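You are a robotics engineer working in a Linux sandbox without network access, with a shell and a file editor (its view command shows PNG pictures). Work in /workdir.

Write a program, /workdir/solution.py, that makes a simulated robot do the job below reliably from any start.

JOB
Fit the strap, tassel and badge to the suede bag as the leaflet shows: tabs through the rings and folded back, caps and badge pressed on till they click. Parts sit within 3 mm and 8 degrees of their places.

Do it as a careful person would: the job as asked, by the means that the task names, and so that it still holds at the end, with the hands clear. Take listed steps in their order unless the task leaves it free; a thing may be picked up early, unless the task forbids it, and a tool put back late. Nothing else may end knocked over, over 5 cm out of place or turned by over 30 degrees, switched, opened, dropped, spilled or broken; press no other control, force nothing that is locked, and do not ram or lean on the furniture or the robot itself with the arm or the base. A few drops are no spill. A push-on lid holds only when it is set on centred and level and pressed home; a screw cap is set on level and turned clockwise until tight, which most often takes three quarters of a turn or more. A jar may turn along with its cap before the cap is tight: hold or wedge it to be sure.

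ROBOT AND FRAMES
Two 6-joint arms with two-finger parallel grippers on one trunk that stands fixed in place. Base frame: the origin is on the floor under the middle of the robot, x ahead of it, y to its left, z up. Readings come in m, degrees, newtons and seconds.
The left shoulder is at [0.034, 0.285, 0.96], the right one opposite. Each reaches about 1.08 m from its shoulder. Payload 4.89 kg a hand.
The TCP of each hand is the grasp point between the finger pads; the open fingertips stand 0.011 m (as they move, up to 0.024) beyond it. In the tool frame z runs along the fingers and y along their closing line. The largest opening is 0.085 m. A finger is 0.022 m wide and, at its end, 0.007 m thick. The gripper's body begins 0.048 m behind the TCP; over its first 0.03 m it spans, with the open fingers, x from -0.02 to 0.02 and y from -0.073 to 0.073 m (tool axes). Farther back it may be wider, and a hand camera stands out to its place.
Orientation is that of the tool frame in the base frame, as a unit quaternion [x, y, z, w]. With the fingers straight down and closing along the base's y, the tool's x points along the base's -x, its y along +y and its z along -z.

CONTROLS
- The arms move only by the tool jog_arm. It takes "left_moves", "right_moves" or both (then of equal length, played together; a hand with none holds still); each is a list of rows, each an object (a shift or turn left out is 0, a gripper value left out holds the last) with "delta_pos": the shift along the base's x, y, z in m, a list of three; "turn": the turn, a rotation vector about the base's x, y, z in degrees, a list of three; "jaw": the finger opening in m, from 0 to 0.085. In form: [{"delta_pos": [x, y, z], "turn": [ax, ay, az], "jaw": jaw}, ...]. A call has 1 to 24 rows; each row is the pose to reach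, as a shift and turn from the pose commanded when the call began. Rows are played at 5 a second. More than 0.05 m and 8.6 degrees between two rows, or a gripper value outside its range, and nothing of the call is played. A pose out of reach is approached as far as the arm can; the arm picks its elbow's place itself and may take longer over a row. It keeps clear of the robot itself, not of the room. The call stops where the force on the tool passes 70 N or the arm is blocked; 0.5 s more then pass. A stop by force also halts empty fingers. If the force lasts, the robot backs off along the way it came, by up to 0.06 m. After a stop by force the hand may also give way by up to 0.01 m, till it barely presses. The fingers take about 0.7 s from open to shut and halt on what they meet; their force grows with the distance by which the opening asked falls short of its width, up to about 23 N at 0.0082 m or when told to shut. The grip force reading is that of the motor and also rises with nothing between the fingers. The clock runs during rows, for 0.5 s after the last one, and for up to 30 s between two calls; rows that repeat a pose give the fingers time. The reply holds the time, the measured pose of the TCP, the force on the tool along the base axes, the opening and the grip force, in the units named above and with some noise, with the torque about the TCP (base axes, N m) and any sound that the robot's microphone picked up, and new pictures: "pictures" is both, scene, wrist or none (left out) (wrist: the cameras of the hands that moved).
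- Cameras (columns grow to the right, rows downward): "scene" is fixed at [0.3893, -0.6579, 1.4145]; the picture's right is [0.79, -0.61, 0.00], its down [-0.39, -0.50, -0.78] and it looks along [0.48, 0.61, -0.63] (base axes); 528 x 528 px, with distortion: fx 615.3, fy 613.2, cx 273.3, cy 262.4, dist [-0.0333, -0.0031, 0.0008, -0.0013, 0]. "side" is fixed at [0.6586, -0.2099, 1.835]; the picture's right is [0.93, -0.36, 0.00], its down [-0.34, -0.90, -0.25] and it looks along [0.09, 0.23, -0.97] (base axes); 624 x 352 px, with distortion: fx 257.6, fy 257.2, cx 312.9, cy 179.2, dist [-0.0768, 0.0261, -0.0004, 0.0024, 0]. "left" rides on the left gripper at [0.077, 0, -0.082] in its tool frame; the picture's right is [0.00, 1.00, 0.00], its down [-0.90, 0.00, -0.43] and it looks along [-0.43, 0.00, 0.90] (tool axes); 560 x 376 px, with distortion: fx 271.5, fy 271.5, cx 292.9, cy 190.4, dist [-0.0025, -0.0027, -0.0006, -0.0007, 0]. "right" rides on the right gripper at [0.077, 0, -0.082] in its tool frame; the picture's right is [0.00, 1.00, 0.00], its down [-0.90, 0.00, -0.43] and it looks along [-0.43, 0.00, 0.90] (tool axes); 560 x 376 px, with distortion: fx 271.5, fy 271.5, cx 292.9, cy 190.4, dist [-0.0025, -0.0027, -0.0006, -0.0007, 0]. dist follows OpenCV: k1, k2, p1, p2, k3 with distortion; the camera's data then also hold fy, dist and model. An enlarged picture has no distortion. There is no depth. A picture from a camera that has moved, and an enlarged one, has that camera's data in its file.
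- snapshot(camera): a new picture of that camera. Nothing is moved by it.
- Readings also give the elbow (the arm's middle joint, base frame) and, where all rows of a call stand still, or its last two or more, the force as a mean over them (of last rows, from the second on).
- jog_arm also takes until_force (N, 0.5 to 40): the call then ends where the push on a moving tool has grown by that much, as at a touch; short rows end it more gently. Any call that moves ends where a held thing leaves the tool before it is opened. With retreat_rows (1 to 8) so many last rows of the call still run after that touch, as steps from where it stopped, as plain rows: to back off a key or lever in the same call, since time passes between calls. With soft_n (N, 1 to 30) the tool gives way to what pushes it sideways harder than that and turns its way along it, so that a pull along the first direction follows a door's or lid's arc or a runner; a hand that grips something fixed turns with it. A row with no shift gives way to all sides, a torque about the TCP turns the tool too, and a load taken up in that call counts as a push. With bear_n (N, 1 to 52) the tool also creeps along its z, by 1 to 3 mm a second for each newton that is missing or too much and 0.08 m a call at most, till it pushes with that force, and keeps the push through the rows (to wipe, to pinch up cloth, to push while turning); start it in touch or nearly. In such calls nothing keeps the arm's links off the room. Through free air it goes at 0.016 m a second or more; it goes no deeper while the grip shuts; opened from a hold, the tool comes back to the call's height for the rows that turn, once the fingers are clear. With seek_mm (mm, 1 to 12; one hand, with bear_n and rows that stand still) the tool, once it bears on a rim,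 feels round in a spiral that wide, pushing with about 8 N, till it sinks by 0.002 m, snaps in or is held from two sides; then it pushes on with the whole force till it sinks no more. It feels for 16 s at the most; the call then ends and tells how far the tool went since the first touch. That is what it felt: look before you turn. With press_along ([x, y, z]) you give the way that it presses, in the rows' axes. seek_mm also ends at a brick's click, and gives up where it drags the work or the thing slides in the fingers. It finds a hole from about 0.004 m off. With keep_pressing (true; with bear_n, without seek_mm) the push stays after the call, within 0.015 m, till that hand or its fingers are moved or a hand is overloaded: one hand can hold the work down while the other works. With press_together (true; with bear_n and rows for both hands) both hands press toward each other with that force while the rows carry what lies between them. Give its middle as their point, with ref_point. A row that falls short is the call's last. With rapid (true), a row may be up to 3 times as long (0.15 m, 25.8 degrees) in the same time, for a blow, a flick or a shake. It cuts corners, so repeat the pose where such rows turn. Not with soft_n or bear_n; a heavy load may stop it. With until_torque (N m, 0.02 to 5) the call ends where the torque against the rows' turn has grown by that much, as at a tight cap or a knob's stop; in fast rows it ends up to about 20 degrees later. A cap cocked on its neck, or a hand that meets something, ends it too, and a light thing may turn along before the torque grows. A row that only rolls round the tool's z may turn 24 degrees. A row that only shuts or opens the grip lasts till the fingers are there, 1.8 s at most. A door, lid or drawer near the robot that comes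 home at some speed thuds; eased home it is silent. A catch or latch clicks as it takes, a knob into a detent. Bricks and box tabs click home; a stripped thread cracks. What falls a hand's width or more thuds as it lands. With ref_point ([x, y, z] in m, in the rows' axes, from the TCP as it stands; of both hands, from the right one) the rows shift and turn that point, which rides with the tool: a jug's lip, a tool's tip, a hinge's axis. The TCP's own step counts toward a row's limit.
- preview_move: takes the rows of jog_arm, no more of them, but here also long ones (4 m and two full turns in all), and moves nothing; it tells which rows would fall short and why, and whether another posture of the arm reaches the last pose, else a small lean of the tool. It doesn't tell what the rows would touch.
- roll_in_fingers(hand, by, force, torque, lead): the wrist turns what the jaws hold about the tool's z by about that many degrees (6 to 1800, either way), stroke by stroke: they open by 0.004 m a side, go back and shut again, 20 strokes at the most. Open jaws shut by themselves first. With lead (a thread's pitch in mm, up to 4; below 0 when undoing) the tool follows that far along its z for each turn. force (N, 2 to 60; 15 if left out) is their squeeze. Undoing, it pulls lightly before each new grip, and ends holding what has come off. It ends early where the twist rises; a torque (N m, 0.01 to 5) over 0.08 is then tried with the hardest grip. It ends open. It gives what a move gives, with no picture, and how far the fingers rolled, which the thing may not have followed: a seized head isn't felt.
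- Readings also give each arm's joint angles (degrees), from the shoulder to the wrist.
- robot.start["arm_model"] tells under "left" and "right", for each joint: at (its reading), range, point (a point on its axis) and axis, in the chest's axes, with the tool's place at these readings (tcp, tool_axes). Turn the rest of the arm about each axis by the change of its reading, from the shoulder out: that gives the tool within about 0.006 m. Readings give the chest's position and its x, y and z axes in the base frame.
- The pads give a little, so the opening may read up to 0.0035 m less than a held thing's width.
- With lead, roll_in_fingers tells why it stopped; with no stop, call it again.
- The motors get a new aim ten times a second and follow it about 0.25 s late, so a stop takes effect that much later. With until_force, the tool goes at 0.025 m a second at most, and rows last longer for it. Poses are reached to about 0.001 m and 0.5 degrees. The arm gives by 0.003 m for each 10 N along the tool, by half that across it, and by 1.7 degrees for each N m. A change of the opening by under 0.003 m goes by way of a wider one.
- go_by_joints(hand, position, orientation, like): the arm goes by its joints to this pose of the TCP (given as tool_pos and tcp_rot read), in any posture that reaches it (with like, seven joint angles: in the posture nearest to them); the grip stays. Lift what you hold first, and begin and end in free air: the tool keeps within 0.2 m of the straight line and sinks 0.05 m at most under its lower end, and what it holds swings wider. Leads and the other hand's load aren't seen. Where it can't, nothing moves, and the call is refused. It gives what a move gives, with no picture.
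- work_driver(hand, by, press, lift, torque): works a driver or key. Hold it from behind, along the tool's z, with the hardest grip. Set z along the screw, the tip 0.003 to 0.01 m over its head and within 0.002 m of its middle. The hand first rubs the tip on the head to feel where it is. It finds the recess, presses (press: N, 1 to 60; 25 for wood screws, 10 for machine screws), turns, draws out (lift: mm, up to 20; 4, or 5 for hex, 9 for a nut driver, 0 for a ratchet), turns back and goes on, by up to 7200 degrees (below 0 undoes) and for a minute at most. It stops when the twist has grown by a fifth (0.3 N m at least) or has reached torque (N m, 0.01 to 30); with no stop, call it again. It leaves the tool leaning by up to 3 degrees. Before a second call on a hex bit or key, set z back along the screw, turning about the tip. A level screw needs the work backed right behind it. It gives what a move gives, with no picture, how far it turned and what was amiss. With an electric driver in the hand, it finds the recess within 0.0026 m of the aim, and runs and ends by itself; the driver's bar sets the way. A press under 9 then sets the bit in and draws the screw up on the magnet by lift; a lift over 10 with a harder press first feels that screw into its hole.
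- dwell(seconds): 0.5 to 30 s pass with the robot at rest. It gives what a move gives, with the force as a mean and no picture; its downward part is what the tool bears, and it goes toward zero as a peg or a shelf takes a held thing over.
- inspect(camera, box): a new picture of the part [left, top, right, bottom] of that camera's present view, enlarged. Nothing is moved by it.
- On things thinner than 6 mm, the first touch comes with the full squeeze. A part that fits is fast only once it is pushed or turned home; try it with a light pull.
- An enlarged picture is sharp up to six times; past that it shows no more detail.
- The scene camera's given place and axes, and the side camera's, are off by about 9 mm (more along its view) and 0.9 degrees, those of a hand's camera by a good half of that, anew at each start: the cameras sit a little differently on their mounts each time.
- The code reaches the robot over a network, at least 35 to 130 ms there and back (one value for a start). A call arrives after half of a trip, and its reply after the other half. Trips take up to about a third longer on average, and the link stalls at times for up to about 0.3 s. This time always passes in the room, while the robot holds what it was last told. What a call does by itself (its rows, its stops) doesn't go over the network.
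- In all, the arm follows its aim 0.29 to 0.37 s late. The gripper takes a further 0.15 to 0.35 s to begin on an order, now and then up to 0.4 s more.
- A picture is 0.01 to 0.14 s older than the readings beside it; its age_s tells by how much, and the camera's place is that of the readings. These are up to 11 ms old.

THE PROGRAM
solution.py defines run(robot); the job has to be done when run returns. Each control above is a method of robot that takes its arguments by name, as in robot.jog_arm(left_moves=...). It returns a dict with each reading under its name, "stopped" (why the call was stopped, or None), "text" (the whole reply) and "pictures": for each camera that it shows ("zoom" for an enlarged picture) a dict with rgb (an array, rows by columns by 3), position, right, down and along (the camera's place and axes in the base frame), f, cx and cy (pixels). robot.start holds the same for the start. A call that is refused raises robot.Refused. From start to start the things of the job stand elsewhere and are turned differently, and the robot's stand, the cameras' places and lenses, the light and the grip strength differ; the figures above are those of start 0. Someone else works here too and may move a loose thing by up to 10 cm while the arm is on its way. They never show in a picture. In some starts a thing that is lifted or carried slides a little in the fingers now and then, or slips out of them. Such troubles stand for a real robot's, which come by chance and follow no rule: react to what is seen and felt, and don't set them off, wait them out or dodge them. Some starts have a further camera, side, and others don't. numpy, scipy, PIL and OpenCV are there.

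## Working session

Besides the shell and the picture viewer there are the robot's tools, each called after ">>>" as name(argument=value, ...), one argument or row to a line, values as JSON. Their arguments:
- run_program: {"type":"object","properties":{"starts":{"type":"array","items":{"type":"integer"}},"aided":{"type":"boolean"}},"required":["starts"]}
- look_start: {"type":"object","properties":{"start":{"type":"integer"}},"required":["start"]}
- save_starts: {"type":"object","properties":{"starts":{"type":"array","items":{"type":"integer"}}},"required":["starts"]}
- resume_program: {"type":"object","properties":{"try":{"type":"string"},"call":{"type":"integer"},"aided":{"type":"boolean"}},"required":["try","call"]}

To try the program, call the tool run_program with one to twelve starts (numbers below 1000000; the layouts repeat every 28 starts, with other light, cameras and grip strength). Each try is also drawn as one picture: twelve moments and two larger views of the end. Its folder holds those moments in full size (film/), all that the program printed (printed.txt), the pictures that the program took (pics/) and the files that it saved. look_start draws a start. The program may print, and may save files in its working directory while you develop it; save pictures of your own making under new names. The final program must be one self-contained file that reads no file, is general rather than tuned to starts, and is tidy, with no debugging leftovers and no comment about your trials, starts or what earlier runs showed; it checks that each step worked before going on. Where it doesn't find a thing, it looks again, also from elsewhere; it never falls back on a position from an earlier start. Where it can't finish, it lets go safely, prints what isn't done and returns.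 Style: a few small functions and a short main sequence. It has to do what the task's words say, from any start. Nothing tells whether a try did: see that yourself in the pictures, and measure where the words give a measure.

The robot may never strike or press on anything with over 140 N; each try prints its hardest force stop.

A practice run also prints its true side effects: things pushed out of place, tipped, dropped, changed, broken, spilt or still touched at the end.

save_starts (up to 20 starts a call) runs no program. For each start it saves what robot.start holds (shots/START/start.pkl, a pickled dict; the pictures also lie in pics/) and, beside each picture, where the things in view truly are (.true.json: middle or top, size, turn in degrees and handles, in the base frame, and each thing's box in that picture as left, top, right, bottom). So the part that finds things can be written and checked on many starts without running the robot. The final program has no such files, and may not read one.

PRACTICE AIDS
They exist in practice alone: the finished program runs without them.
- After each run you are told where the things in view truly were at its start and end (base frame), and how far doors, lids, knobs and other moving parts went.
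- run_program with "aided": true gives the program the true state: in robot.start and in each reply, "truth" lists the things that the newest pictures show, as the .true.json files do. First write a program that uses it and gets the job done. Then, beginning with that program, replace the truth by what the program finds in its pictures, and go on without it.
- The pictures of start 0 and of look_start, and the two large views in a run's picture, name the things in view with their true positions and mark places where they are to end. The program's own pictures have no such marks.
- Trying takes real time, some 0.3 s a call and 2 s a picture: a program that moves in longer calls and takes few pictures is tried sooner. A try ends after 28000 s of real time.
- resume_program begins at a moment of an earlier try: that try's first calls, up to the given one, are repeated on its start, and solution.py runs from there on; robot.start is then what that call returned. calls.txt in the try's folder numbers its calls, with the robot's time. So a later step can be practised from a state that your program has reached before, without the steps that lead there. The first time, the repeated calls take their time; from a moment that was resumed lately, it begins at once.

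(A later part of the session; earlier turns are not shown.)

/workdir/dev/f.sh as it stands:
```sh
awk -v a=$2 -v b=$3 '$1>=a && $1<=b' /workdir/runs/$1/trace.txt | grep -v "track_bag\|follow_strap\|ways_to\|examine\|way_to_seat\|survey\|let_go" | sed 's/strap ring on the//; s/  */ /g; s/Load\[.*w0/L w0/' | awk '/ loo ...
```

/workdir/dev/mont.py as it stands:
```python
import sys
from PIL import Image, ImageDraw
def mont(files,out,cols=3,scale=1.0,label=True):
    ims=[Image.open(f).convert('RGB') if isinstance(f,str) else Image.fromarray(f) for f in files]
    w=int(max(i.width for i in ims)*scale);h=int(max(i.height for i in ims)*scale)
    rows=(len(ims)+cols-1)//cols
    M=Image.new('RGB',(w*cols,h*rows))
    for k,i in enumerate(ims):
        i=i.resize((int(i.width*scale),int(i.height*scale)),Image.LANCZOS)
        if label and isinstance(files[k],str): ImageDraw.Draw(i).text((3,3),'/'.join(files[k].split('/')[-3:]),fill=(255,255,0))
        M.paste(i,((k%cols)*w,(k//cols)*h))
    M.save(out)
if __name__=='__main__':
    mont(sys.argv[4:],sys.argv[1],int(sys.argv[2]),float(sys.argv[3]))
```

>>> run_program(
  starts=[21,25,112,49,53,50,77,81],
  aided=true,
)

```text
start 21: the program ran to its end; ended at 724 s after 416 calls; force stops 0; side effects: none; picture: runs/030_start21/film.png
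truly, at the start (base frame, m): tan suede bag middle [0.801, 0.1, 0.775], turned -90.0 degrees; red tassel middle [0.814, -0.41, 0.747], turned -25.0 degrees; strap ring middle [0.72, 0.42, 0.745], turned -45.0 degrees; strap ring middle [0.791, 0.317, 0.745], turned -71.0 degrees; rivet cap middle [0.944, 0.018, 0.745], turned 34.0 degrees; rivet cap middle [0.959, -0.03, 0.745], turned 152.0 degrees; rivet cap middle [0.687, -0.226, 0.745], turned 174.0 degrees; rivet cap middle [0.657, 0.084, 0.745], turned 129.0 degrees; rivet cap middle [0.922, -0.1, 0.745], turned -84.0 degrees; brass badge middle [0.83, -0.27, 0.761], turned -90.0 degrees; left leather tab middle [0.871, 0.19, 0.831], turned to 0.0 degrees (shut 90.0, open 0.0); rivet board middle [0.818, -0.22, 0.749], turned -90.0 degrees; middle leather tab middle [0.825, 0.1, 0.821], turned to -0.0 degrees (shut 90.0, open 0.0); right leather tab middle [0.871, 0.01, 0.831], turned to 0.0 degrees (shut 90.0, open 0.0); looped shoulder strap middle [0.869, 0.439, 0.75], its own corners [[0.74, 0.423, 0.745], [0.802, 0.334, 0.745], [0.81, 0.311, 0.745], [0.723, 0.44, 0.745]], 91% lying open
truly, at the end (base frame, m): tan suede bag middle [0.762, 0.065, 0.775], turned -10.0 degrees; red tassel middle [0.76, 0.054, 0.803], turned 170.0 degrees; strap ring middle [0.69, 0.176, 0.801], turned -9.0 degrees; strap ring middle [0.868, 0.145, 0.801], turned -10.0 degrees; rivet cap middle [0.678, 0.107, 0.81], turned -25.0 degrees; rivet cap middle [0.855, 0.077, 0.81], turned 178.0 degrees; rivet cap middle [0.681, 0.129, 0.81], turned -105.0 degrees; rivet cap middle [0.77, 0.113, 0.81], turned 129.0 degrees; rivet cap middle [0.859, 0.099, 0.81], turned -55.0 degrees; brass badge middle [0.829, 0.012, 0.8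], turned -10.0 degrees; left leather tab middle [0.68, 0.122, 0.803], turned to 90.0 degrees (shut 90.0, open 0.0)
truly, parts that move: left leather tab turns from 90 (shut) to 0 (open) degrees: 0 at the start, 0 to 90 on the way, 90 at the end; middle leather tab turns from 90 (shut) to 0 (open) degrees: -0 at the start, -0 to 90 on the way, 90 at the end; right leather tab turns from 90 (shut) to 0 (open) degrees: 0 at the start, 0 to 90 on the way, 90 at the end
[416 t724] Strap, tassel and badge are fitted.
[416 t724] real 541 pics 124

start 25: the program ran to its end; ended at 758 s after 461 calls; force stops 0; side effects: none; picture: runs/030_start25/film.png
truly, at the start (base frame, m): tan suede bag middle [0.739, 0.084, 0.775], turned 92.0 degrees; red tassel middle [0.967, -0.078, 0.747], turned -144.0 degrees; strap ring middle [0.723, 0.386, 0.746], turned 98.0 degrees; strap ring middle [0.803, 0.3, 0.745], turned -90.0 degrees; rivet cap middle [0.941, -0.16, 0.745], turned -23.0 degrees; rivet cap middle [0.974, -0.321, 0.745], turned -90.0 degrees; rivet cap middle [0.669, -0.304, 0.745], turned -107.0 degrees; rivet cap middle [0.824, -0.268, 0.763], turned -171.0 degrees; rivet cap middle [0.971, -0.217, 0.747], turned -85.0 degrees; brass badge middle [0.83, -0.32, 0.761], turned -90.0 degrees; right leather tab middle [0.666, 0.172, 0.831], turned to 0.0 degrees (shut 90.0, open 0.0); middle leather tab middle [0.714, 0.084, 0.821], turned to -0.0 degrees (shut 90.0, open 0.0); left leather tab middle [0.671, -0.008, 0.831], turned to 0.0 degrees (shut 90.0, open 0.0); rivet board middle [0.818, -0.27, 0.749], turned -90.0 degrees; looped shoulder strap middle [0.898, 0.358, 0.752], its own corners [[0.737, 0.401, 0.746], [0.819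, 0.312, 0.745], [0.819, 0.288, 0.745], [0.741, 0.377, 0.746]], 87% lying open
truly, at the end (base frame, m): tan suede bag middle [0.759, 0.078, 0.775], turned -10.0 degrees; red tassel middle [0.756, 0.066, 0.803], turned 171.0 degrees; strap ring middle [0.687, 0.189, 0.801], turned -11.0 degrees; strap ring middle [0.864, 0.157, 0.801], turned -12.0 degrees; rivet cap middle [0.679, 0.143, 0.81], turned -1.0 degrees; rivet cap middle [0.856, 0.11, 0.81], turned -36.0 degrees; rivet cap middle [0.852, 0.089, 0.81], turned -67.0 degrees; rivet cap middle [0.675, 0.121, 0.81], turned -102.0 degrees; rivet cap middle [0.767, 0.126, 0.81], turned -9.0 degrees; brass badge middle [0.825, 0.023, 0.8], turned -11.0 degrees; left leather tab middle [0.678, 0.136, 0.803], turned to 90.0 degrees (shut 90.0, open 0.0)
truly, parts that move: right leather tab turns from 90 (shut) to 0 (open) degrees: 0 at the start, 0 to 90 on the way, 89.9 at the end; middle leather tab turns from 90 (shut) to 0 (open) degrees: -0 at the start, -0.5 to 90 on the way, 90 at the end; left leather tab turns from 90 (shut) to 0 (open) degrees: 0 at the start, 0 to 90 on the way, 90 at the end
[461 t758] Strap, tassel and badge are fitted.
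[461 t758] real 596 pics 146

start 112: the program ran to its end; ended at 690 s after 422 calls; force stops 0; side effects: none; picture: runs/030_start112/film.png
truly, at the start (base frame, m): tan suede bag middle [0.793, 0.036, 0.775], turned -171.0 degrees; red tassel middle [0.925, -0.384, 0.752], turned -135.0 degrees; strap ring middle [0.783, 0.494, 0.745], turned 6.0 degrees; strap ring middle [0.791, 0.277, 0.745], turned -19.0 degrees; rivet cap middle [0.724, -0.269, 0.754], turned 6.0 degrees; rivet cap middle [0.772, -0.401, 0.745], turned -120.0 degrees; rivet cap middle [0.95, -0.2, 0.747], turned -92.0 degrees; rivet cap middle [0.947, -0.297, 0.745], turned -61.0 degrees; rivet cap middle [0.695, -0.124, 0.747], turned -175.0 degrees; brass badge middle [0.832, -0.307, 0.761], turned -91.0 degrees; middle leather tab middle [0.797, 0.012, 0.821], turned to -0.0 degrees (shut 90.0, open 0.0); right leather tab middle [0.715, -0.047, 0.831], turned to 0.0 degrees (shut 90.0, open 0.0); looped shoulder strap middle [0.821, 0.498, 0.749], its own corners [[0.793, 0.511, 0.745], [0.785, 0.296, 0.746], [0.808, 0.288, 0.746], [0.769, 0.509, 0.745]], 100% lying open; left leather tab middle [0.893, -0.019, 0.831], turned to 0.0 degrees (shut 90.0, open 0.0); rivet board middle [0.82, -0.257, 0.749], turned -91.0 degrees
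truly, at the end (base frame, m): tan suede bag middle [0.739, 0.054, 0.775], turned 8.0 degrees; red tassel middle [0.74, 0.043, 0.803], turned -174.0 degrees; strap ring middle [0.637, 0.137, 0.801], turned 9.0 degrees; strap ring middle [0.815, 0.162, 0.801], turned 4.0 degrees; rivet cap middle [0.824, 0.093, 0.81], turned 47.0 degrees; rivet cap middle [0.821, 0.115, 0.81], turned -73.0 degrees; rivet cap middle [0.732, 0.102, 0.81], turned -79.0 degrees; rivet cap middle [0.646, 0.069, 0.81], turned -128.0 degrees; rivet cap middle [0.643, 0.091, 0.81], turned 75.0 degrees; brass badge middle [0.818, 0.023, 0.8], turned 8.0 degrees; looped shoulder strap middle [0.713, 0.279, 0.769], its own corners [[0.646, 0.155, 0.8], [0.802, 0.177, 0.8], [0.826, 0.179, 0.8], [0.623, 0.151, 0.8]], 100% lying open
truly, parts that move: middle leather tab turns from 90 (shut) to 0 (open) degrees: -0 at the start, -0.5 to 90 on the way, 90 at the end; right leather tab turns from 90 (shut) to 0 (open) degrees: 0 at the start, 0 to 90 on the way, 89.9 at the end; left leather tab turns from 90 (shut) to 0 (open) degrees: 0 at the start, 0 to 90 on the way, 89.9 at the end
[422 t690] Strap, tassel and badge are fitted.
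[422 t690] real 506 pics 139

start 49: the program ran to its end; ended at 728 s after 416 calls; force stops 0; side effects: none; picture: runs/030_start49/film.png
truly, at the start (base frame, m): tan suede bag middle [0.801, 0.1, 0.775], turned -90.0 degrees; red tassel middle [0.814, -0.41, 0.747], turned -25.0 degrees; strap ring middle [0.72, 0.42, 0.745], turned -45.0 degrees; strap ring middle [0.791, 0.317, 0.745], turned -71.0 degrees; rivet cap middle [0.944, 0.018, 0.745], turned 34.0 degrees; rivet cap middle [0.959, -0.03, 0.745], turned 152.0 degrees; rivet cap middle [0.687, -0.226, 0.745], turned 174.0 degrees; rivet cap middle [0.657, 0.084, 0.745], turned 129.0 degrees; rivet cap middle [0.922, -0.1, 0.745], turned -84.0 degrees; brass badge middle [0.83, -0.27, 0.761], turned -90.0 degrees; middle leather tab middle [0.825, 0.1, 0.821], turned to -0.0 degrees (shut 90.0, open 0.0); left leather tab middle [0.871, 0.19, 0.831], turned to 0.0 degrees (shut 90.0, open 0.0); right leather tab middle [0.871, 0.01, 0.831], turned to 0.0 degrees (shut 90.0, open 0.0)
truly, at the end (base frame, m): tan suede bag middle [0.764, 0.064, 0.775], turned -9.0 degrees; red tassel middle [0.762, 0.052, 0.803], turned 171.0 degrees; strap ring middle [0.69, 0.173, 0.801], turned -8.0 degrees; strap ring middle [0.868, 0.145, 0.801], turned -11.0 degrees; rivet cap middle [0.857, 0.077, 0.81], turned -41.0 degrees; rivet cap middle [0.679, 0.105, 0.81], turned -164.0 degrees; rivet cap middle [0.771, 0.112, 0.81], turned -143.0 degrees; rivet cap middle [0.86, 0.098, 0.81], turned 108.0 degrees; rivet cap middle [0.683, 0.127, 0.81], turned -48.0 degrees; brass badge middle [0.831, 0.011, 0.8], turned -9.0 degrees; left leather tab middle [0.682, 0.12, 0.803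], turned to 89.9 degrees (shut 90.0, open 0.0)
truly, parts that move: middle leather tab turns from 90 (shut) to 0 (open) degrees: -0 at the start, -0 to 90 on the way, 90 at the end; left leather tab turns from 90 (shut) to 0 (open) degrees: 0 at the start, 0 to 90 on the way, 89.9 at the end; right leather tab turns from 90 (shut) to 0 (open) degrees: 0 at the start, 0 to 90 on the way, 90 at the end
[416 t728] Strap, tassel and badge are fitted.
[416 t728] real 517 pics 123

start 53: the program ran to its end; ended at 782 s after 474 calls; force stops 0; side effects: none; picture: runs/030_start53/film.png
truly, at the start (base frame, m): tan suede bag middle [0.739, 0.084, 0.775], turned 92.0 degrees; red tassel middle [0.967, -0.078, 0.747], turned -144.0 degrees; strap ring middle [0.723, 0.386, 0.746], turned 98.0 degrees; strap ring middle [0.803, 0.3, 0.745], turned -90.0 degrees; rivet cap middle [0.941, -0.16, 0.745], turned -23.0 degrees; rivet cap middle [0.974, -0.321, 0.745], turned -90.0 degrees; rivet cap middle [0.669, -0.304, 0.745], turned -107.0 degrees; rivet cap middle [0.824, -0.268, 0.763], turned -171.0 degrees; rivet cap middle [0.971, -0.217, 0.747], turned -85.0 degrees; brass badge middle [0.83, -0.32, 0.761], turned -90.0 degrees; right leather tab middle [0.666, 0.172, 0.831], turned to 0.0 degrees (shut 90.0, open 0.0); middle leather tab middle [0.714, 0.084, 0.821], turned to -0.0 degrees (shut 90.0, open 0.0); left leather tab middle [0.671, -0.008, 0.831], turned to 0.0 degrees (shut 90.0, open 0.0); looped shoulder strap middle [0.898, 0.358, 0.752], its own corners [[0.737, 0.401, 0.746], [0.819, 0.312, 0.745], [0.819, 0.288, 0.745], [0.741, 0.377, 0.746]], 87% lying open; rivet board middle [0.818, -0.27, 0.749], turned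 -90.0 degrees
truly, at the end (base frame, m): tan suede bag middle [0.746, 0.096, 0.775], turned -11.0 degrees; red tassel middle [0.743, 0.085, 0.803], turned 170.0 degrees; strap ring middle [0.676, 0.209, 0.801], turned -11.0 degrees; strap ring middle [0.852, 0.176, 0.801], turned -12.0 degrees; rivet cap middle [0.84, 0.107, 0.81], turned 0.0 degrees; rivet cap middle [0.844, 0.129, 0.81], turned -63.0 degrees; rivet cap middle [0.663, 0.14, 0.81], turned -63.0 degrees; rivet cap middle [0.667, 0.162, 0.81], turned -131.0 degrees; rivet cap middle [0.755, 0.144, 0.81], turned -119.0 degrees; brass badge middle [0.812, 0.042, 0.8], turned -11.0 degrees; left leather tab middle [0.665, 0.155, 0.803], turned to 90.0 degrees (shut 90.0, open 0.0); looped shoulder strap middle [0.787, 0.318, 0.766], its own corners [[0.691, 0.222, 0.8], [0.844, 0.194, 0.8], [0.868, 0.189, 0.8], [0.667, 0.227, 0.8]], 95% lying open
truly, parts that move: right leather tab turns from 90 (shut) to 0 (open) degrees: 0 at the start, 0 to 90 on the way, 90 at the end; middle leather tab turns from 90 (shut) to 0 (open) degrees: -0 at the start, -0.1 to 90 on the way, 90 at the end; left leather tab turns from 90 (shut) to 0 (open) degrees: 0 at the start, 0 to 90 on the way, 90 at the end
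[277 t486] press on cap 1 of the left-hand tab: the cap does not sit well in the fingers
[474 t782] Strap, tassel and badge are fitted.
[474 t782] real 597 pics 150

start 50: the program ran to its end; ended at 755 s after 479 calls; force stops 0; side effects: none; picture: runs/030_start50/film.png
truly, at the start (base frame, m): tan suede bag middle [0.867, 0.026, 0.775], turned 7.0 degrees; red tassel middle [1.056, -0.231, 0.747], turned 147.0 degrees; strap ring middle [0.77, 0.329, 0.745], turned -69.0 degrees; strap ring middle [0.776, 0.203, 0.745], turned -94.0 degrees; rivet cap middle [0.852, -0.148, 0.745], turned 126.0 degrees; rivet cap middle [0.678, -0.33, 0.745], turned -76.0 degrees; rivet cap middle [0.652, -0.162, 0.745], turned -57.0 degrees; rivet cap middle [0.667, -0.297, 0.747], turned -95.0 degrees; rivet cap middle [0.659, -0.234, 0.745], turned -147.0 degrees; brass badge middle [0.83, -0.32, 0.761], turned -90.0 degrees; left leather tab middle [0.77, 0.086, 0.831], turned to 0.0 degrees (shut 90.0, open 0.0); middle leather tab middle [0.864, 0.051, 0.821], turned to -0.0 degrees (shut 90.0, open 0.0); looped shoulder strap middle [0.905, 0.285, 0.749], its own corners [[0.789, 0.323, 0.745], [0.793, 0.214, 0.745], [0.791, 0.19, 0.745], [0.781, 0.346, 0.745]], 92% lying open; right leather tab middle [0.948, 0.107, 0.831], turned to 0.0 degrees (shut 90.0, open 0.0); rivet board middle [0.818, -0.27, 0.749], turned -90.0 degrees
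truly, at the end (base frame, m): tan suede bag middle [0.771, 0.017, 0.775], turned 1.0 degrees; red tassel middle [0.771, 0.006, 0.803], turned -179.0 degrees; strap ring middle [0.68, 0.111, 0.801], turned 2.0 degrees; strap ring middle [0.859, 0.116, 0.801], turned -3.0 degrees; rivet cap middle [0.861, 0.046, 0.81], turned -101.0 degrees; rivet cap middle [0.86, 0.068, 0.81], turned 61.0 degrees; rivet cap middle [0.681, 0.043, 0.81], turned -27.0 degrees; rivet cap middle [0.77, 0.066, 0.81], turned -117.0 degrees; rivet cap middle [0.681, 0.065, 0.811], turned -110.0 degrees; brass badge middle [0.847, -0.023, 0.8], turned 1.0 degrees
truly, parts that move: left leather tab turns from 90 (shut) to 0 (open) degrees: 0 at the start, 0 to 90 on the way, 89.9 at the end; middle leather tab turns from 90 (shut) to 0 (open) degrees: -0 at the start, -0.5 to 90 on the way, 90 at the end; right leather tab turns from 90 (shut) to 0 (open) degrees: 0 at the start, 0 to 90 on the way, 89.7 at the end
[313 t514] hang the tassel: the tassel slipped out of the fingers
[479 t755] Strap, tassel and badge are fitted.
[479 t755] real 569 pics 153

start 77: the program ran to its end; ended at 680 s after 395 calls; force stops 0; side effects: none; picture: runs/030_start77/film.png
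truly, at the start (base frame, m): tan suede bag middle [0.801, 0.1, 0.775], turned -90.0 degrees; red tassel middle [0.814, -0.41, 0.747], turned -25.0 degrees; strap ring middle [0.72, 0.42, 0.745], turned -45.0 degrees; strap ring middle [0.791, 0.317, 0.745], turned -71.0 degrees; rivet cap middle [0.944, 0.018, 0.745], turned 34.0 degrees; rivet cap middle [0.959, -0.03, 0.745], turned 152.0 degrees; rivet cap middle [0.687, -0.226, 0.745], turned 174.0 degrees; rivet cap middle [0.657, 0.084, 0.745], turned 129.0 degrees; rivet cap middle [0.922, -0.1, 0.745], turned -84.0 degrees; brass badge middle [0.83, -0.27, 0.761], turned -90.0 degrees; left leather tab middle [0.871, 0.19, 0.831], turned to 0.0 degrees (shut 90.0, open 0.0); looped shoulder strap middle [0.869, 0.439, 0.75], its own corners [[0.74, 0.423, 0.745], [0.802, 0.334, 0.745], [0.81, 0.311, 0.745], [0.723, 0.44, 0.745]], 91% lying open; middle leather tab middle [0.825, 0.1, 0.821], turned to -0.0 degrees (shut 90.0, open 0.0); rivet board middle [0.818, -0.22, 0.749], turned -90.0 degrees; right leather tab middle [0.871, 0.01, 0.831], turned to 0.0 degrees (shut 90.0, open 0.0)
truly, at the end (base frame, m): tan suede bag middle [0.761, 0.064, 0.775], turned -10.0 degrees; red tassel middle [0.759, 0.053, 0.803], turned 170.0 degrees; strap ring middle [0.688, 0.176, 0.801], turned -9.0 degrees; strap ring middle [0.867, 0.144, 0.801], turned -15.0 degrees; rivet cap middle [0.858, 0.097, 0.81], turned 7.0 degrees; rivet cap middle [0.769, 0.111, 0.81], turned 168.0 degrees; rivet cap middle [0.68, 0.128, 0.81], turned 120.0 degrees; rivet cap middle [0.854, 0.076, 0.81], turned 77.0 degrees; rivet cap middle [0.677, 0.106, 0.81], turned -22.0 degrees; brass badge middle [0.828, 0.01, 0.8],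 turned -9.0 degrees; left leather tab middle [0.679, 0.121, 0.803], turned to 90.0 degrees (shut 90.0, open 0.0)
truly, parts that move: left leather tab turns from 90 (shut) to 0 (open) degrees: 0 at the start, 0 to 90 on the way, 90 at the end; middle leather tab turns from 90 (shut) to 0 (open) degrees: -0 at the start, -0.7 to 90 on the way, 90 at the end; right leather tab turns from 90 (shut) to 0 (open) degrees: 0 at the start, 0 to 90 on the way, 89.9 at the end
[395 t680] Strap, tassel and badge are fitted.
[395 t680] real 513 pics 121

start 81: the program ran to its end; ended at 710 s after 433 calls; force stops 0; side effects: none; picture: runs/030_start81/film.png
truly, at the start (base frame, m): tan suede bag middle [0.739, 0.084, 0.775], turned 92.0 degrees; red tassel middle [0.967, -0.078, 0.747], turned -144.0 degrees; strap ring middle [0.723, 0.386, 0.746], turned 98.0 degrees; strap ring middle [0.803, 0.3, 0.745], turned -90.0 degrees; rivet cap middle [0.941, -0.16, 0.745], turned -23.0 degrees; rivet cap middle [0.974, -0.321, 0.745], turned -90.0 degrees; rivet cap middle [0.669, -0.304, 0.745], turned -107.0 degrees; rivet cap middle [0.824, -0.268, 0.763], turned -171.0 degrees; rivet cap middle [0.971, -0.217, 0.747], turned -85.0 degrees; brass badge middle [0.83, -0.32, 0.761], turned -90.0 degrees; right leather tab middle [0.666, 0.172, 0.831], turned to 0.0 degrees (shut 90.0, open 0.0); middle leather tab middle [0.714, 0.084, 0.821], turned to -0.0 degrees (shut 90.0, open 0.0); left leather tab middle [0.671, -0.008, 0.831], turned to 0.0 degrees (shut 90.0, open 0.0); rivet board middle [0.818, -0.27, 0.749], turned -90.0 degrees
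truly, at the end (base frame, m): tan suede bag middle [0.761, 0.023, 0.775], turned 1.0 degrees; red tassel middle [0.761, 0.011, 0.803], turned -180.0 degrees; strap ring middle [0.668, 0.118, 0.801], turned 0.0 degrees; strap ring middle [0.849, 0.12, 0.801], turned 0.0 degrees; rivet cap middle [0.67, 0.049, 0.81], turned -137.0 degrees; rivet cap middle [0.67, 0.071, 0.81], turned -57.0 degrees; rivet cap middle [0.85, 0.073, 0.81], turned -76.0 degrees; rivet cap middle [0.85, 0.051, 0.81], turned -103.0 degrees; rivet cap middle [0.76, 0.071, 0.81], turned -13.0 degrees; brass badge middle [0.836, -0.018, 0.8], turned 0.0 degrees; looped shoulder strap middle [0.755, 0.246, 0.766], its own corners [[0.68, 0.134, 0.8], [0.837, 0.136, 0.8], [0.861, 0.135, 0.8], [0.656, 0.134, 0.8]], 90% lying open
truly, parts that move: right leather tab turns from 90 (shut) to 0 (open) degrees: 0 at the start, 0 to 90 on the way, 89.9 at the end; middle leather tab turns from 90 (shut) to 0 (open) degrees: -0 at the start, -0.8 to 90 on the way, 90 at the end; left leather tab turns from 90 (shut) to 0 (open) degrees: 0 at the start, 0 to 90 on the way, 90 at the end
[433 t710] Strap, tassel and badge are fitted.
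[433 t710] real 531 pics 140
```

```bash
cd /workdir/dev && cp -r ../src ../bak/src8; grep -H "> take" ../runs/030_start*/trace.txt | grep -v " s0$" | cut -c9-200; echo; grep -H "> take" ../runs/030_start*/trace.txt | grep left | grep -v "w0.024\|w0.011\|w0.0225" | cut -c9-200; echo; sh f.sh 030_start53 262 280 170 | tail -32; echo; grep -n "push_home" ../runs/030_start*/trace.txt | cut -c9-150; grep "press_on" ../runs/030_start50/trace.txt | tail -2 | cut -c1-400;  grep "press_on  TRUE" ../runs/030_start50/trace.txt | tail -2 | cut -c1-400
```

```text
030_start112/trace.txt:61 t95  > take  left (783.2 494.2 745.0)y6.4t0 Load[(0.0 15.0 19.6) z[ 0.  0. -1.] x[-0. -1. -0.] w0.024 s0]
030_start112/trace.txt:92 t159  > take  left (792.1 279.1 745.0)y4.6t0 Load[(0.0 15.0 19.6) z[ 0.  0. -1.] x[-0. -1. -0.] w0.024 s0]
030_start112/trace.txt:132 t254   > take  left (815.9 160.1 801.0)y2.4t10 Load[(-0.0 11.1 22.3) z[-0.    0.17 -0.98] x[-0.  -1.  -0.2] w0.024 s0]
030_start112/trace.txt:161 t294   > take  right (771.8 -401.0 745.0)y40.1t0 Load[(0.3 -0.3 21.9) z[ 0.17 -0.17 -0.97] x[-0.7  0.7 -0.2] w0.0136 s0]
030_start112/trace.txt:186 t332   > take  right (724.3 -269.3 754.0)y83.8t0 Load[(-4.4 7.6 21.2) z[ 0.06 -0.11 -0.99] x[-0.5  0.9 -0.1] w0.0136 s0]
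030_start112/trace.txt:212 t372   > take  right (695.2 -124.1 747.0)y-84.2t86 Load[(-19.4 -0.0 7.4) z[ 0.95 -0.   -0.31] x[-0.3 -0.  -1. ] w0.0136 s0]
030_start112/trace.txt:233 t403   > take  right (754.9 -108.4 745.0)y-183.4t0 Load[(0.0 0.0 20.1) z[-0. -0. -1.] x[ 0.  1. -0.] w0.0136 s0]
030_start112/trace.txt:261 t440   > take  right (947.5 -296.1 745.0)y-146.4t0 Load[(-6.9 4.0 20.1) z[-0.  0. -1.] x[ 0.9 -0.5 -0. ] w0.0136 s0]
030_start112/trace.txt:285 t477  > take  right (926.2 -384.2 747.0)y-135.4t0 Load[(-0.0 14.0 20.0) z[-0.  0. -1.] x[ 0. -1. -0.] w0.0155 s0]
030_start112/trace.txt:315 t526   > take  right (741.4 45.0 803.0)y-172.1t2 Load[(-0.0 13.3 20.0) z[ 0.    0.03 -1.  ] x[ 0. -1. -0.] w0.0155 s0]
030_start112/trace.txt:341 t565   > take  right (949.7 -199.2 747.0)y0.3t86 Load[(-21.5 0.0 5.9) z[1.   0.   0.05] x[ 0.1 -0.  -1. ] w0.0136 s0]
030_start112/trace.txt:363 t594   > take  right (810.1 -107.2 745.0)y-96.6t0 Load[(0.0 0.0 20.1) z[-0.  0. -1.] x[ 0.5 -0.9 -0. ] w0.0136 s0]
030_start112/trace.txt:391 t634   > take  right (831.4 -306.9 761.5)y-91.2t0 Load[(0.0 0.0 22.0) z[-0. -0. -1.] x[ 1.  0. -0.] w0.018 s0]
030_start21/trace.txt:25 t45   > take  right (959.9 -30.0 745.0)y-229.5t0 Load[(-9.4 9.4 19.5) z[ 0.56 -0.56 -0.62] x[ 0.4 -0.4  0.8] w0.0136 s0]
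030_start21/trace.txt:43 t75   > take  right (657.2 83.9 745.0)y-175.1t0 Load[(0.0 0.0 20.1) z[-0.  0. -1.] x[ 1. -0. -0.] w0.0136 s0]
030_start21/trace.txt:61 t100   > take  right (922.6 -100.2 745.0)y-56.2t0 Load[(-2.7 4.7 20.9) z[-0.06  0.11 -0.99] x[ 0.5 -0.9 -0.1] w0.0136 s0]
030_start21/trace.txt:108 t167  > take  left (792.3 317.7 745.0)y-71.1t0 Load[(0.0 15.0 19.6) z[ 0.  0. -1.] x[-0. -1. -0.] w0.024 s0]
030_start21/trace.txt:138 t230  > take  left (720.9 423.0 745.0)y-72.7t0 Load[(-0.0 15.0 19.6) z[-0.  0. -1.] x[ 0. -1. -0.] w0.024 s0]
030_start21/trace.txt:191 t360   > take  left (868.8 142.7 801.0)y-9.9t2 Load[(-0.0 14.3 20.6) z[ 0.    0.03 -1.  ] x[ 0. -1. -0.] w0.024 s0]
030_start21/trace.txt:205 t377   > take  left (690.9 173.7 801.0)y-7.2t2 Load[(0.0 14.3 20.6) z[ 0.    0.03 -1.  ] x[-0. -1. -0.] w0.024 s0]
030_start21/trace.txt:235 t425   > take  right (768.0 -378.8 745.0)y-136.6t0 Load[(-0.3 0.3 21.9) z[-0.17  0.17 -0.97] x[ 0.7 -0.7 -0.2] w0.0136 s0]
030_start21/trace.txt:257 t461   > take  right (880.1 -442.3 745.0)y-230.1t0 Load[(7.6 7.6 20.9) z[-0.09 -0.09 -0.99] x[ 0.7  0.7 -0.1] w0.0136 s0]
030_start21/trace.txt:278 t493   > take  right (687.4 -226.1 745.0)y-231.4t0 Load[(4.2 4.2 20.1) z[-0. -0. -1.] x[ 0.7  0.7 -0. ] w0.0136 s0]
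030_start21/trace.txt:299 t527   > take  left (945.7 19.0 745.0)y-189.2t0 Load[(3.7 -1.0 22.8) z[-0.23  0.06 -0.97] x[-0.9  0.3  0.2] w0.0136 s0]
030_start21/trace.txt:329 t578  > take  right (814.6 -409.2 745.5)y-25.7t3 Load[(0.0 15.0 20.0) z[-0.   -0.05 -1.  ] x[ 0.  -1.   0.1] w0.0155 s0]
030_start21/trace.txt:361 t632   > take  right (767.4 -97.5 745.0)y-215.3t0 Load[(0.0 0.0 20.1) z[-0.  0. -1.] x[ 0.7 -0.7 -0. ] w0.0136 s0]
030_start21/trace.txt:387 t672   > take  right (831.1 -275.2 761.5)y-88.6t0 Load[(0.0 0.0 21.0) z[-0.  0. -1.] x[ 1. -0. -0.] w0.018 s0]
030_start25/trace.txt:60 t86  > take  left (803.8 298.9 745.0)y-90.1t0 Load[(0.0 15.0 19.6) z[ 0.  0. -1.] x[-0. -1. -0.] w0.024 s0]
030_start25/trace.txt:98 t162  > take  left (726.9 383.1 746.0)y-67.4t178 Load[(0.0 14.2 -19.6) z[0.   0.04 1.  ] x[-0. -1.  0.] w0.024 s0]
030_start25/trace.txt:176 t334   > take  left (865.3 154.2 801.0)y-10.8t2 Load[(0.0 14.3 20.6) z[ 0.    0.03 -1.  ] x[-0. -1. -0.] w0.024 s0]
030_start25/trace.txt:194 t356   > take  left (688.5 187.0 801.0)y-12.9t2 Load[(0.0 14.3 20.6) z[-0.    0.03 -1.  ] x[-0. -1. -0.] w0.024 s0]
030_start25/trace.txt:226 t408   > take  right (973.7 -321.7 745.0)y-93.9t0 Load[(0.0 0.5 21.9) z[ 0.    0.24 -0.97] x[-0.  -1.  -0.2] w0.0136 s0]
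030_start25/trace.txt:254 t447   > take  right (669.0 -304.7 745.0)y89.2t0 Load[(0.0 10.8 20.9) z[-0.   -0.12 -0.99] x[ 0.   1.  -0.1] w0.0136 s0]
030_start25/trace.txt:280 t486   > take  right (941.2 -160.8 745.0)y-52.1t0 Load[(-1.4 5.2 20.9) z[-0.03  0.12 -0.99] x[ 0.3 -1.  -0.1] w0.0136 s0]
030_start25/trace.txt:306 t523   > take  right (823.9 -268.8 763.0)y-233.6t0 Load[(2.0 3.5 20.1) z[-0. -0. -1.] x[ 0.5  0.9 -0. ] w0.0136 s0]
030_start25/trace.txt:332 t563  > take  right (967.4 -78.7 745.5)y-143.0t4 Load[(0.0 6.1 21.7) z[ 0.    0.42 -0.91] x[0.  0.9 0.4] w0.0155 s25]
030_start25/trace.txt:353 t592  > take  right (817.8 -108.2 746.0)y-142.8t5 Load[(0.0 15.9 20.0) z[ 0.   -0.09 -1.  ] x[ 0.  -1.   0.1] w0.0155 s0]
030_start25/trace.txt:387 t644   > take  right (970.7 -217.2 747.0)y-173.7t86 Load[(-19.4 0.0 7.4) z[ 0.95 -0.   -0.31] x[0.3 0.  1. ] w0.0136 s0]
030_start25/trace.txt:405 t668   > take  right (882.1 -431.0 745.0)y-88.7t0 Load[(-0.0 -0.0 20.1) z[-0.  0. -1.] x[ 0.7 -0.7 -0. ] w0.0136 s0]
030_start25/trace.txt:433 t709   > take  right (829.9 -320.7 761.5)y-89.6t0 Load[(0.0 -0.0 22.0) z[ 0.  0. -1.] x[-1. -0. -0.] w0.018 s0]
030_start49/trace.txt:25 t47   > take  right (657.4 83.7 745.0)y-229.2t0 Load[(-0.0 0.0 20.1) z[-0. -0. -1.] x[ 0.7  0.7 -0. ] w0.0136 s0]
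030_start49/trace.txt:42 t72   > take  right (959.4 -30.7 745.0)y-45.9t0 Load[(-0.3 -0.3 22.5) z[ 0.25  0.25 -0.93] x[0.7 0.7 0.4] w0.0136 s0]
030_start49/trace.txt:56 t97   > take  right (921.3 -100.1 745.0)y-91.8t0 Load[(-5.4 0.0 20.9) z[-0.12  0.   -0.99] x[ 1.  -0.  -0.1] w0.0136 s0]
030_start49/trace.txt:105 t171  > take  left (791.0 317.5 745.0)y-70.9t0 Load[(0.0 15.0 19.6) z[ 0.  0. -1.] x[-0. -1. -0.] w0.024 s0]
030_start49/trace.txt:138 t237  > take  left (719.7 422.6 745.0)y-72.4t0 Load[(0.0 15.0 19.6) z[ 0.  0. -1.] x[-0. -1. -0.] w0.024 s0]
030_start49/trace.txt:191 t368   > take  left (868.9 142.2 801.0)y-10.5t2 Load[(-0.0 14.3 20.6) z[ 0.    0.03 -1.  ] x[-0. -1. -0.] w0.024 s0]
030_start49/trace.txt:217 t406   > take  right (767.3 -96.1 745.0)y-44.3t0 Load[(-0.1 0.5 21.9) z[-0.06  0.23 -0.97] x[ 0.3 -0.9 -0.2] w0.0136 s0]
030_start49/trace.txt:244 t450   > take  left (982.9 56.6 745.0)y-185.7t0 Load[(0.4 -0.2 22.5) z[-0.31  0.18 -0.93] x[-0.8  0.5  0.4] w0.0136 s0]
030_start49/trace.txt:272 t496   > take  right (766.1 -381.0 745.0)y-52.9t0 Load[(0.0 -0.0 20.1) z[ 0.  0. -1.] x[-0.7 -0.7 -0. ] w0.0136 s0]
030_start49/trace.txt:299 t537   > take  right (880.9 -442.5 745.0)y-228.9t0 Load[(2.8 2.8 20.1) z[-0. -0. -1.] x[ 0.7  0.7 -0. ] w0.0136 s0]
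030_start49/trace.txt:327 t582  > take  right (814.2 -409.7 745.8)y-25.7t5 Load[(-0.0 15.3 20.0) z[ 0.   -0.06 -1.  ] x[ 0.  -1.   0.1] w0.0155 s0]
030_start49/trace.txt:360 t635   > take  right (687.4 -226.5 745.0)y45.7t0 Load[(-5.7 5.7 20.1) z[ 0. -0. -1.] x[-0.7  0.7 -0. ] w0.0136 s0]
030_start49/trace.txt:387 t677   > take  right (830.0 -272.8 762.5)y-89.9t2 Load[(0.4 0.0 21.0) z[-0.02 -0.   -1.  ] x[-1. -0.  0.] w0.018 s0]
030_start50/trace.txt:59 t81  > take  left (769.9 328.7 745.0)y-68.6t0 Load[(-0.0 15.0 19.6) z[ 0.  0. -1.] x[-0. -1. -0.] w0.024 s0]
030_start50/trace.txt:89 t143  > take  left (785.2 184.4 745.0)y-51.0t0 Load[(0.0 15.0 19.6) z[ 0.  0. -1.] x[-0. -1. -0.] w0.024 s0]
030_start50/trace.txt:130 t239   > take  left (861.3 113.8 801.0)y-4.5t2 Load[(0.0 14.3 20.6) z[ 0.    0.03 -1.  ] x[-0. -1. -0.] w0.024 s0]
030_start50/trace.txt:160 t282   > take  right (677.7 -330.2 745.0)y-121.8t180 Load[(0.0 -13.7 -19.3) z[-0.    0.79  0.62] x[-0.   0.6 -0.8] w0.0136 s0]
030_start50/trace.txt:183 t320   > take  right (768.7 -437.0 747.0)y-34.9t86 Load[(-19.4 0.0 7.4) z[ 0.95  0.   -0.31] x[-0.3  0.  -1. ] w0.0136 s0]
030_start50/trace.txt:202 t343   > take  right (821.6 -449.9 745.0)y-41.1t0 Load[(0.5 0.1 21.9) z[ 0.23  0.06 -0.97] x[-0.9 -0.3 -0.2] w0.0136 s0]
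030_start50/trace.txt:228 t381   > take  right (852.1 -148.4 745.0)y-50.9t0 Load[(-8.5 2.3 21.2) z[ 0.12 -0.03 -0.99] x[-1.   0.3 -0.1] w0.0136 s0]
030_start50/trace.txt:255 t422   > take  right (658.9 -234.2 745.0)y37.3t0 Load[(-0.0 0.0 20.1) z[ 0. -0. -1.] x[-1.   0.3 -0. ] w0.0136 s0]
030_start50/trace.txt:277 t454   > take  right (652.0 -162.0 745.0)y-228.2t0 Load[(-0.5 1.9 20.1) z[ 0. -0. -1.] x[-0.3  1.  -0. ] w0.0136 s0]
030_start50/trace.txt:302 t494  > take  right (1056.3 -232.2 745.8)y-212.6t3 Load[(0.0 27.6 20.0) z[-0.   -0.63 -0.78] x[-0.  -0.8  0.6] w0.0155 s0]
030_start50/trace.txt:328 t538  > take  right (771.3 24.6 805.1)y-181.1t9 Load[(0.0 11.3 19.9) z[ 0.    0.13 -0.99] x[-0.  -1.  -0.1] w0.0155 s0]
030_start50/trace.txt:360 t588   > take  right (770.2 7.6 803.0)y-179.0t2 Load[(0.0 13.3 20.0) z[ 0.    0.03 -1.  ] x[-0. -1. -0.] w0.0155 s0]
030_start50/trace.txt:390 t627   > take  right (667.1 -297.5 747.0)y-0.0t86 Load[(-19.4 0.0 7.4) z[ 0.95  0.   -0.31] x[-0.3  0.  -1. ] w0.0136 s0]
030_start50/trace.txt:409 t651   > take  right (763.3 -435.9 745.0)y-148.5t0 Load[(0.0 0.0 20.1) z[-0.  0. -1.] x[ 0.9 -0.5 -0. ] w0.0136 s0]
030_start50/trace.txt:433 t687   > take  right (829.9 -320.0 761.5)y-89.8t0 Load[(0.0 0.0 22.0) z[ 0.  0. -1.] x[-1. -0. -0.] w0.018 s0]
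030_start50/trace.txt:458 t727   > take  left (861.3 115.7 801.0)y-0.2t10 Load[(0.0 11.1 22.3) z[ 0.    0.17 -0.98] x[ 0.  -1.  -0.2] w0.024 s0]
030_start53/trace.txt:58 t85  > take  left (803.4 299.5 745.0)y-90.8t0 Load[(0.0 15.0 19.6) z[ 0.  0. -1.] x[-0. -1. -0.] w0.024 s0]
030_start53/trace.txt:94 t155  > take  left (727.2 382.8 745.0)y-66.0t180 Load[(0.0 15.0 -19.6) z[ 0. -0.  1.] x[0. 1. 0.] w0.024 s0]
030_start53/trace.txt:170 t330   > take  left (851.9 172.5 801.0)y-12.0t2 Load[(0.0 14.3 20.6) z[ 0.    0.03 -1.  ] x[-0. -1. -0.] w0.024 s0]
030_start53/trace.txt:181 t344   > take  left (676.5 207.1 801.0)y-13.3t2 Load[(-0.0 14.3 20.6) z[-0.    0.03 -1.  ] x[-0. -1. -0.] w0.024 s0]
030_start53/trace.txt:217 t399   > take  right (973.8 -321.4 745.0)y46.5t0 Load[(0.4 -0.2 21.9) z[ 0.21 -0.12 -0.97] x[-0.8  0.5 -0.2] w0.0136 s0]
030_start53/trace.txt:242 t436   > take  right (940.8 -160.3 745.0)y87.7t0 Load[(-2.9 1.6 22.2) z[ 0.41 -0.23 -0.88] x[-0.8  0.4 -0.5] w0.0136 s0]
030_start53/trace.txt:267 t472   > take  right (668.8 -304.4 745.0)y-180.5t0 Load[(-0.0 -0.0 20.1) z[-0.  0. -1.] x[ 1. -0. -0.] w0.0136 s0]
030_start53/trace.txt:292 t506   > take  right (823.8 -268.3 763.0)y-50.1t0 Load[(0.0 0.0 20.1) z[ 0.  0. -1.] x[-0.5 -0.9 -0. ] w0.0136 s0]
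030_start53/trace.txt:318 t546   > take  right (765.5 -92.3 745.0)y-148.1t0 Load[(1.9 0.5 20.1) z[-0. -0. -1.] x[ 1.   0.3 -0. ] w0.0136 s0]
030_start53/trace.txt:344 t586  > take  right (967.6 -78.4 745.1)y-143.3t4 Load[(0.0 5.8 22.7) z[ 0.    0.42 -0.91] x[0.  0.9 0.4] w0.0155 s25]
030_start53/trace.txt:366 t615  > take  right (814.8 -104.0 745.3)y-143.7t8 Load[(0.0 16.6 19.9) z[-0.   -0.13 -0.99] x[ 0.  -1.   0.1] w0.0155 s0]
030_start53/trace.txt:398 t666   > take  right (970.7 -216.7 747.0)y-171.9t86 Load[(-19.4 0.0 7.4) z[ 0.95  0.   -0.31] x[ 0.3 -0.   1. ] w0.0136 s0]
030_start53/trace.txt:417 t690   > take  right (780.5 -105.8 745.0)y-227.2t0 Load[(0.0 0.0 20.1) z[-0. -0. -1.] x[ 0.7  0.7 -0. ] w0.0136 s0]
030_start53/trace.txt:444 t729   > take  right (829.5 -320.3 761.5)y-89.9t0 Load[(0.0 0.0 21.0) z[-0.  0. -1.] x[ 1. -0. -0.] w0.018 s0]
030_start77/trace.txt:25 t45   > take  right (657.2 84.1 745.0)y-230.4t0 Load[(1.4 1.4 20.1) z[-0. -0. -1.] x[ 0.7  0.7 -0. ] w0.0136 s0]
030_start77/trace.txt:38 t65   > take  right (959.4 -30.6 745.0)y-139.1t0 Load[(0.3 -0.3 22.5) z[-0.25  0.25 -0.93] x[-0.7  0.7  0.4] w0.0136 s0]
030_start77/trace.txt:53 t92   > take  right (921.5 -100.3 745.0)y88.8t0 Load[(5.4 -0.0 20.9) z[ 0.12  0.   -0.99] x[-1.  -0.  -0.1] w0.0136 s0]
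030_start77/trace.txt:100 t161  > take  left (720.1 420.2 745.6)y-44.6t1 Load[(0.0 15.3 19.6) z[ 0.   -0.02 -1.  ] x[ 0. -1.  0.] w0.024 s0]
030_start77/trace.txt:130 t223  > take  left (791.1 317.5 745.0)y-69.0t0 Load[(0.0 15.0 19.6) z[ 0.  0. -1.] x[-0. -1. -0.] w0.024 s0]
030_start77/trace.txt:172 t321   > take  left (867.6 142.6 801.0)y-14.9t2 Load[(0.0 14.3 20.6) z[-0.    0.03 -1.  ] x[ 0. -1. -0.] w0.024 s0]
030_start77/trace.txt:200 t363   > take  left (981.9 61.5 745.0)y-40.8t0 Load[(-0.4 -0.0 22.5) z[ 0.36 -0.   -0.93] x[ 0.9 -0.   0.4] w0.0136 s0]
030_start77/trace.txt:224 t405   > take  right (766.3 -96.1 745.0)y-133.4t0 Load[(7.6 7.6 20.9) z[-0.09 -0.09 -0.99] x[-0.7 -0.7  0.1] w0.0136 s0]
030_start77/trace.txt:247 t442   > take  right (687.1 -226.1 745.0)y42.5t0 Load[(-5.7 5.7 20.1) z[ 0. -0. -1.] x[-0.7  0.7 -0. ] w0.0136 s0]
030_start77/trace.txt:272 t479   > take  right (766.2 -377.8 745.0)y-138.4t0 Load[(1.4 -1.4 20.1) z[-0.  0. -1.] x[ 0.7 -0.7 -0. ] w0.0136 s0]
030_start77/trace.txt:297 t518  > take  right (814.3 -409.3 745.2)y-25.0t4 Load[(0.0 15.5 20.0) z[-0.   -0.08 -1.  ] x[-0.  -1.   0.1] w0.0155 s0]
030_start77/trace.txt:322 t560   > take  right (758.7 54.3 803.0)y-190.8t2 Load[(0.0 13.3 20.0) z[ 0.    0.03 -1.  ] x[-0. -1. -0.] w0.0155 s0]
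030_start77/trace.txt:343 t593   > take  right (879.8 -439.9 745.0)y-140.7t0 Load[(0.0 0.0 20.1) z[-0.  0. -1.] x[ 0.7 -0.7 -0. ] w0.0136 s0]
030_start77/trace.txt:367 t630   > take  right (830.1 -271.9 761.5)y-89.0t0 Load[(0.0 -0.0 22.0) z[ 0.  0. -1.] x[-1. -0. -0.] w0.018 s0]
030_start81/trace.txt:71 t105  > take  left (803.3 299.4 745.0)y-90.3t0 Load[(0.0 15.0 19.6) z[ 0.  0. -1.] x[-0. -1. -0.] w0.024 s0]
030_start81/trace.txt:102 t170  > take  left (713.1 439.2 745.0)y-100.6t0 Load[(0.0 15.0 19.6) z[ 0.  0. -1.] x[-0. -1. -0.] w0.024 s0]
030_start81/trace.txt:158 t303   > take  left (851.2 117.2 801.0)y1.3t2 Load[(0.0 14.3 20.6) z[ 0.    0.03 -1.  ] x[-0. -1. -0.] w0.024 s0]
030_start81/trace.txt:173 t322   > take  left (670.3 116.1 801.0)y0.3t2 Load[(-0.0 14.3 20.6) z[ 0.    0.03 -1.  ] x[-0. -1. -0.] w0.024 s0]
030_start81/trace.txt:208 t375   > take  right (668.9 -304.1 745.0)y-223.5t0 Load[(-0.3 -0.3 21.9) z[-0.17 -0.17 -0.97] x[ 0.7  0.7 -0.2] w0.0136 s0]
030_start81/trace.txt:235 t412   > take  right (824.3 -268.3 763.0)y-228.2t0 Load[(4.3 7.5 20.2) z[-0.06 -0.11 -0.99] x[ 0.5  0.9 -0.1] w0.0136 s0]
030_start81/trace.txt:263 t452   > take  right (974.3 -321.2 745.0)y-83.0t0 Load[(1.4 5.2 20.9) z[ 0.03  0.12 -0.99] x[-0.3 -1.  -0.1] w0.0136 s0]
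030_start81/trace.txt:287 t487   > take  right (941.1 -160.3 745.0)y-4.5t0 Load[(2.7 4.7 20.9) z[ 0.06  0.11 -0.99] x[-0.5 -0.9 -0.1] w0.0136 s0]
030_start81/trace.txt:313 t529  > take  right (967.8 -77.9 745.2)y-143.7t3 Load[(0.0 6.2 21.8) z[ 0.    0.42 -0.91] x[0.  0.9 0.4] w0.0155 s25]
030_start81/trace.txt:348 t586   > take  right (970.9 -216.7 747.0)y-173.5t86 Load[(-19.4 0.0 7.4) z[ 0.95  0.   -0.31] x[ 0.3 -0.   1. ] w0.0136 s0]
030_start81/trace.txt:366 t610   > take  right (882.1 -431.0 745.0)y43.9t0 Load[(-0.0 0.0 20.1) z[ 0. -0. -1.] x[-1.  0. -0.] w0.0136 s0]
030_start81/trace.txt:391 t646   > take  right (830.2 -320.0 761.5)y-89.5t0 Load[(0.0 0.0 22.0) z[ 0.  0. -1.] x[-1. -0. -0.] w0.018 s0]
030_start81/trace.txt:413 t680   > take  right (762.0 12.8 803.0)y-180.5t2 Load[(0.0 13.3 20.0) z[ 0.    0.03 -1.  ] x[-0. -1. -0.] w0.0155 s0]

030_start21/trace.txt:299 t527   > take  left (945.7 19.0 745.0)y-189.2t0 Load[(3.7 -1.0 22.8) z[-0.23  0.06 -0.97] x[-0.9  0.3  0.2] w0.0136 s0]
030_start49/trace.txt:244 t450   > take  left (982.9 56.6 745.0)y-185.7t0 Load[(0.4 -0.2 22.5) z[-0.31  0.18 -0.93] x[-0.8  0.5  0.4] w0.0136 s0]
030_start77/trace.txt:200 t363   > take  left (981.9 61.5 745.0)y-40.8t0 Load[(-0.4 -0.0 22.5) z[ 0.36 -0.   -0.93] x[ 0.9 -0.   0.4] w0.0136 s0]

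p87 p88 263 t468 fit_lying 0.338 (972.3 -218.1 747.0)y-175.7t86 TRUE d(-1.3 1.1 0.0)y-85.0t85
p89 264 t468 fit_lying 0.508 (669.6 -305.4 745.0)y44.5t0 TRUE d(-0.6 1.4 0.0)y-107.0t0
p90 266 t472 fit_lying 0.562 (668.8 -304.4 745.0)y-180.5t0 TRUE d(0.2 0.4 -0.0)y-107.0t0
p91 267 t472 search 0.52 (817.9 -270.6 749.0)y-90.1t0
267 t472 track_board TRUE d(0.1 0.6 0.0)y-90.0t0
267 t472 > take right (668.8 -304.4 745.0)y-180.5t0 L w0.0136 s0]
p92 269 t475 search 0.57 (668.7 -304.2 745.0)y-180.5t0
273 t481 . r (669.5 -304.6 765.3) F [0.7, 0.0, -0.1] w 0.0139
p93 276 t486 search 0.46 (744.5 91.7 796.0)y-10.8t0
p94 277 t486 search 0.13 (-5.7 0.2 15.3)y-180.0t180
277 t486 search 0.15 (-5.4 0.2 15.5)y-180.0t176
277 t486 !! press on cap 1 of the left-hand tab: the cap does not sit well in the fingers
277 t486 > lay_aside right
277 t486 > put_down right (766.0 -92.0 745.0)y-149.8t0

425 t676  > press_on  badge
453 t716  press_on  TRUE badge (74.5 -36.9 4.0)y0t0
425 t676  press_on  TRUE cap (90.5 32.1 14.0)y-102t0; cap (89.7 54.1 14.0)y60t0; cap (-89.6 31.4 14.0)y-28t0; cap (-0.3 53.3 14.0)y-118t0; cap (-89.3 53.4 15.0)y-111t0
453 t716  press_on  TRUE badge (74.5 -36.9 4.0)y0t0
```

```bash
cd /workdir/dev && sh f.sh 030_start50 264 272 230 | tail -12; sh f.sh 030_start50 286 294 260 | tail -7; grep -h "heard" ../runs/0{28,30}_start*/trace.txt | grep -o "heard:.*" | sort | uniq -c; python rv.py 2 1 030_start53:93,94
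```

```text
p93 265 t435 search 0.50 (771.0 12.2 796.0)y0.8t0
p94 266 t435 search 0.33 (0.4 -0.0 20.5)y-15.0t180
266 t435 search 0.46 (0.6 -0.1 20.6)y-15.1t173
266 t435 check_grip TRUE d(0.1 -0.3 0.2)y-108.0t7
266 t435 search 0.55 (680.2 65.1 796.0)y0.8t0
267 t437 aim 
269 t442 . r (682.1 67.8 829.4) F [0.1, 0.2, 1.5] w 0.0138 heard: snap stopped in row 9 (right hand): F
270 t444 . r (682.5 68.2 829.5) F [0.1, 1.5, 1.6] w 0.0235 heard: pop
271 t445 press_on TRUE cap (90.5 32.4 14.0)y-102t0; cap (89.8 54.4 14.0)y60t0; cap (-121.4 -172.6 -51.0)y-58t0; cap (-89.2 53.9 15.0)y-111t0
271 t445 ===== press on cap 2 of the left-hand tab
271 t445 > press_on cap 2 of the left-hand tab
p101 287 t466 search 0.33 (-4.4 0.0 18.0)y-75.0t180
287 t466 search 0.39 (-5.2 0.2 17.4)y-75.1t177
287 t466 check_grip TRUE d(0.2 -2.7 -1.8)y-27.0t1
287 t466 search 0.50 (680.7 42.9 796.0)y0.9t0
291 t471 aim 
292 t473 . r (680.4 38.3 834.2) F [0.6, 0.0, 0.3] w 0.0134 stopped in row 6 (right hand): F
293 t480 . r (680.7 41.1 829.3) F [0.5, 0.9, 1.1] w 0.0134 the right tool went since the first touch: [0.0002, 0.0028, -0.0043] heard: snap stopped in row 6 (right hand): it sank and bears again, or is held from two sides; the commanded pose is now t
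     21 heard: click
      3 heard: click stopped in row 20 (right hand): F
      9 heard: click stopped in row 21 (right hand): F
     10 heard: click stopped in row 23 (left hand): F
     14 heard: click stopped in row 24 (left hand): F
      1 heard: pop
     72 heard: snap
      2 heard: snap stopped in row 6 (left hand): it sank and bears again, or is held from two sides; the commanded pose is now th
     12 heard: snap stopped in row 6 (right hand): it sank and bears again, or is held from two sides; the commanded pose is now t
      1 heard: snap stopped in row 7 (right hand): F
      6 heard: snap stopped in row 8 (right hand): F
     15 heard: snap stopped in row 9 (right hand): F
```

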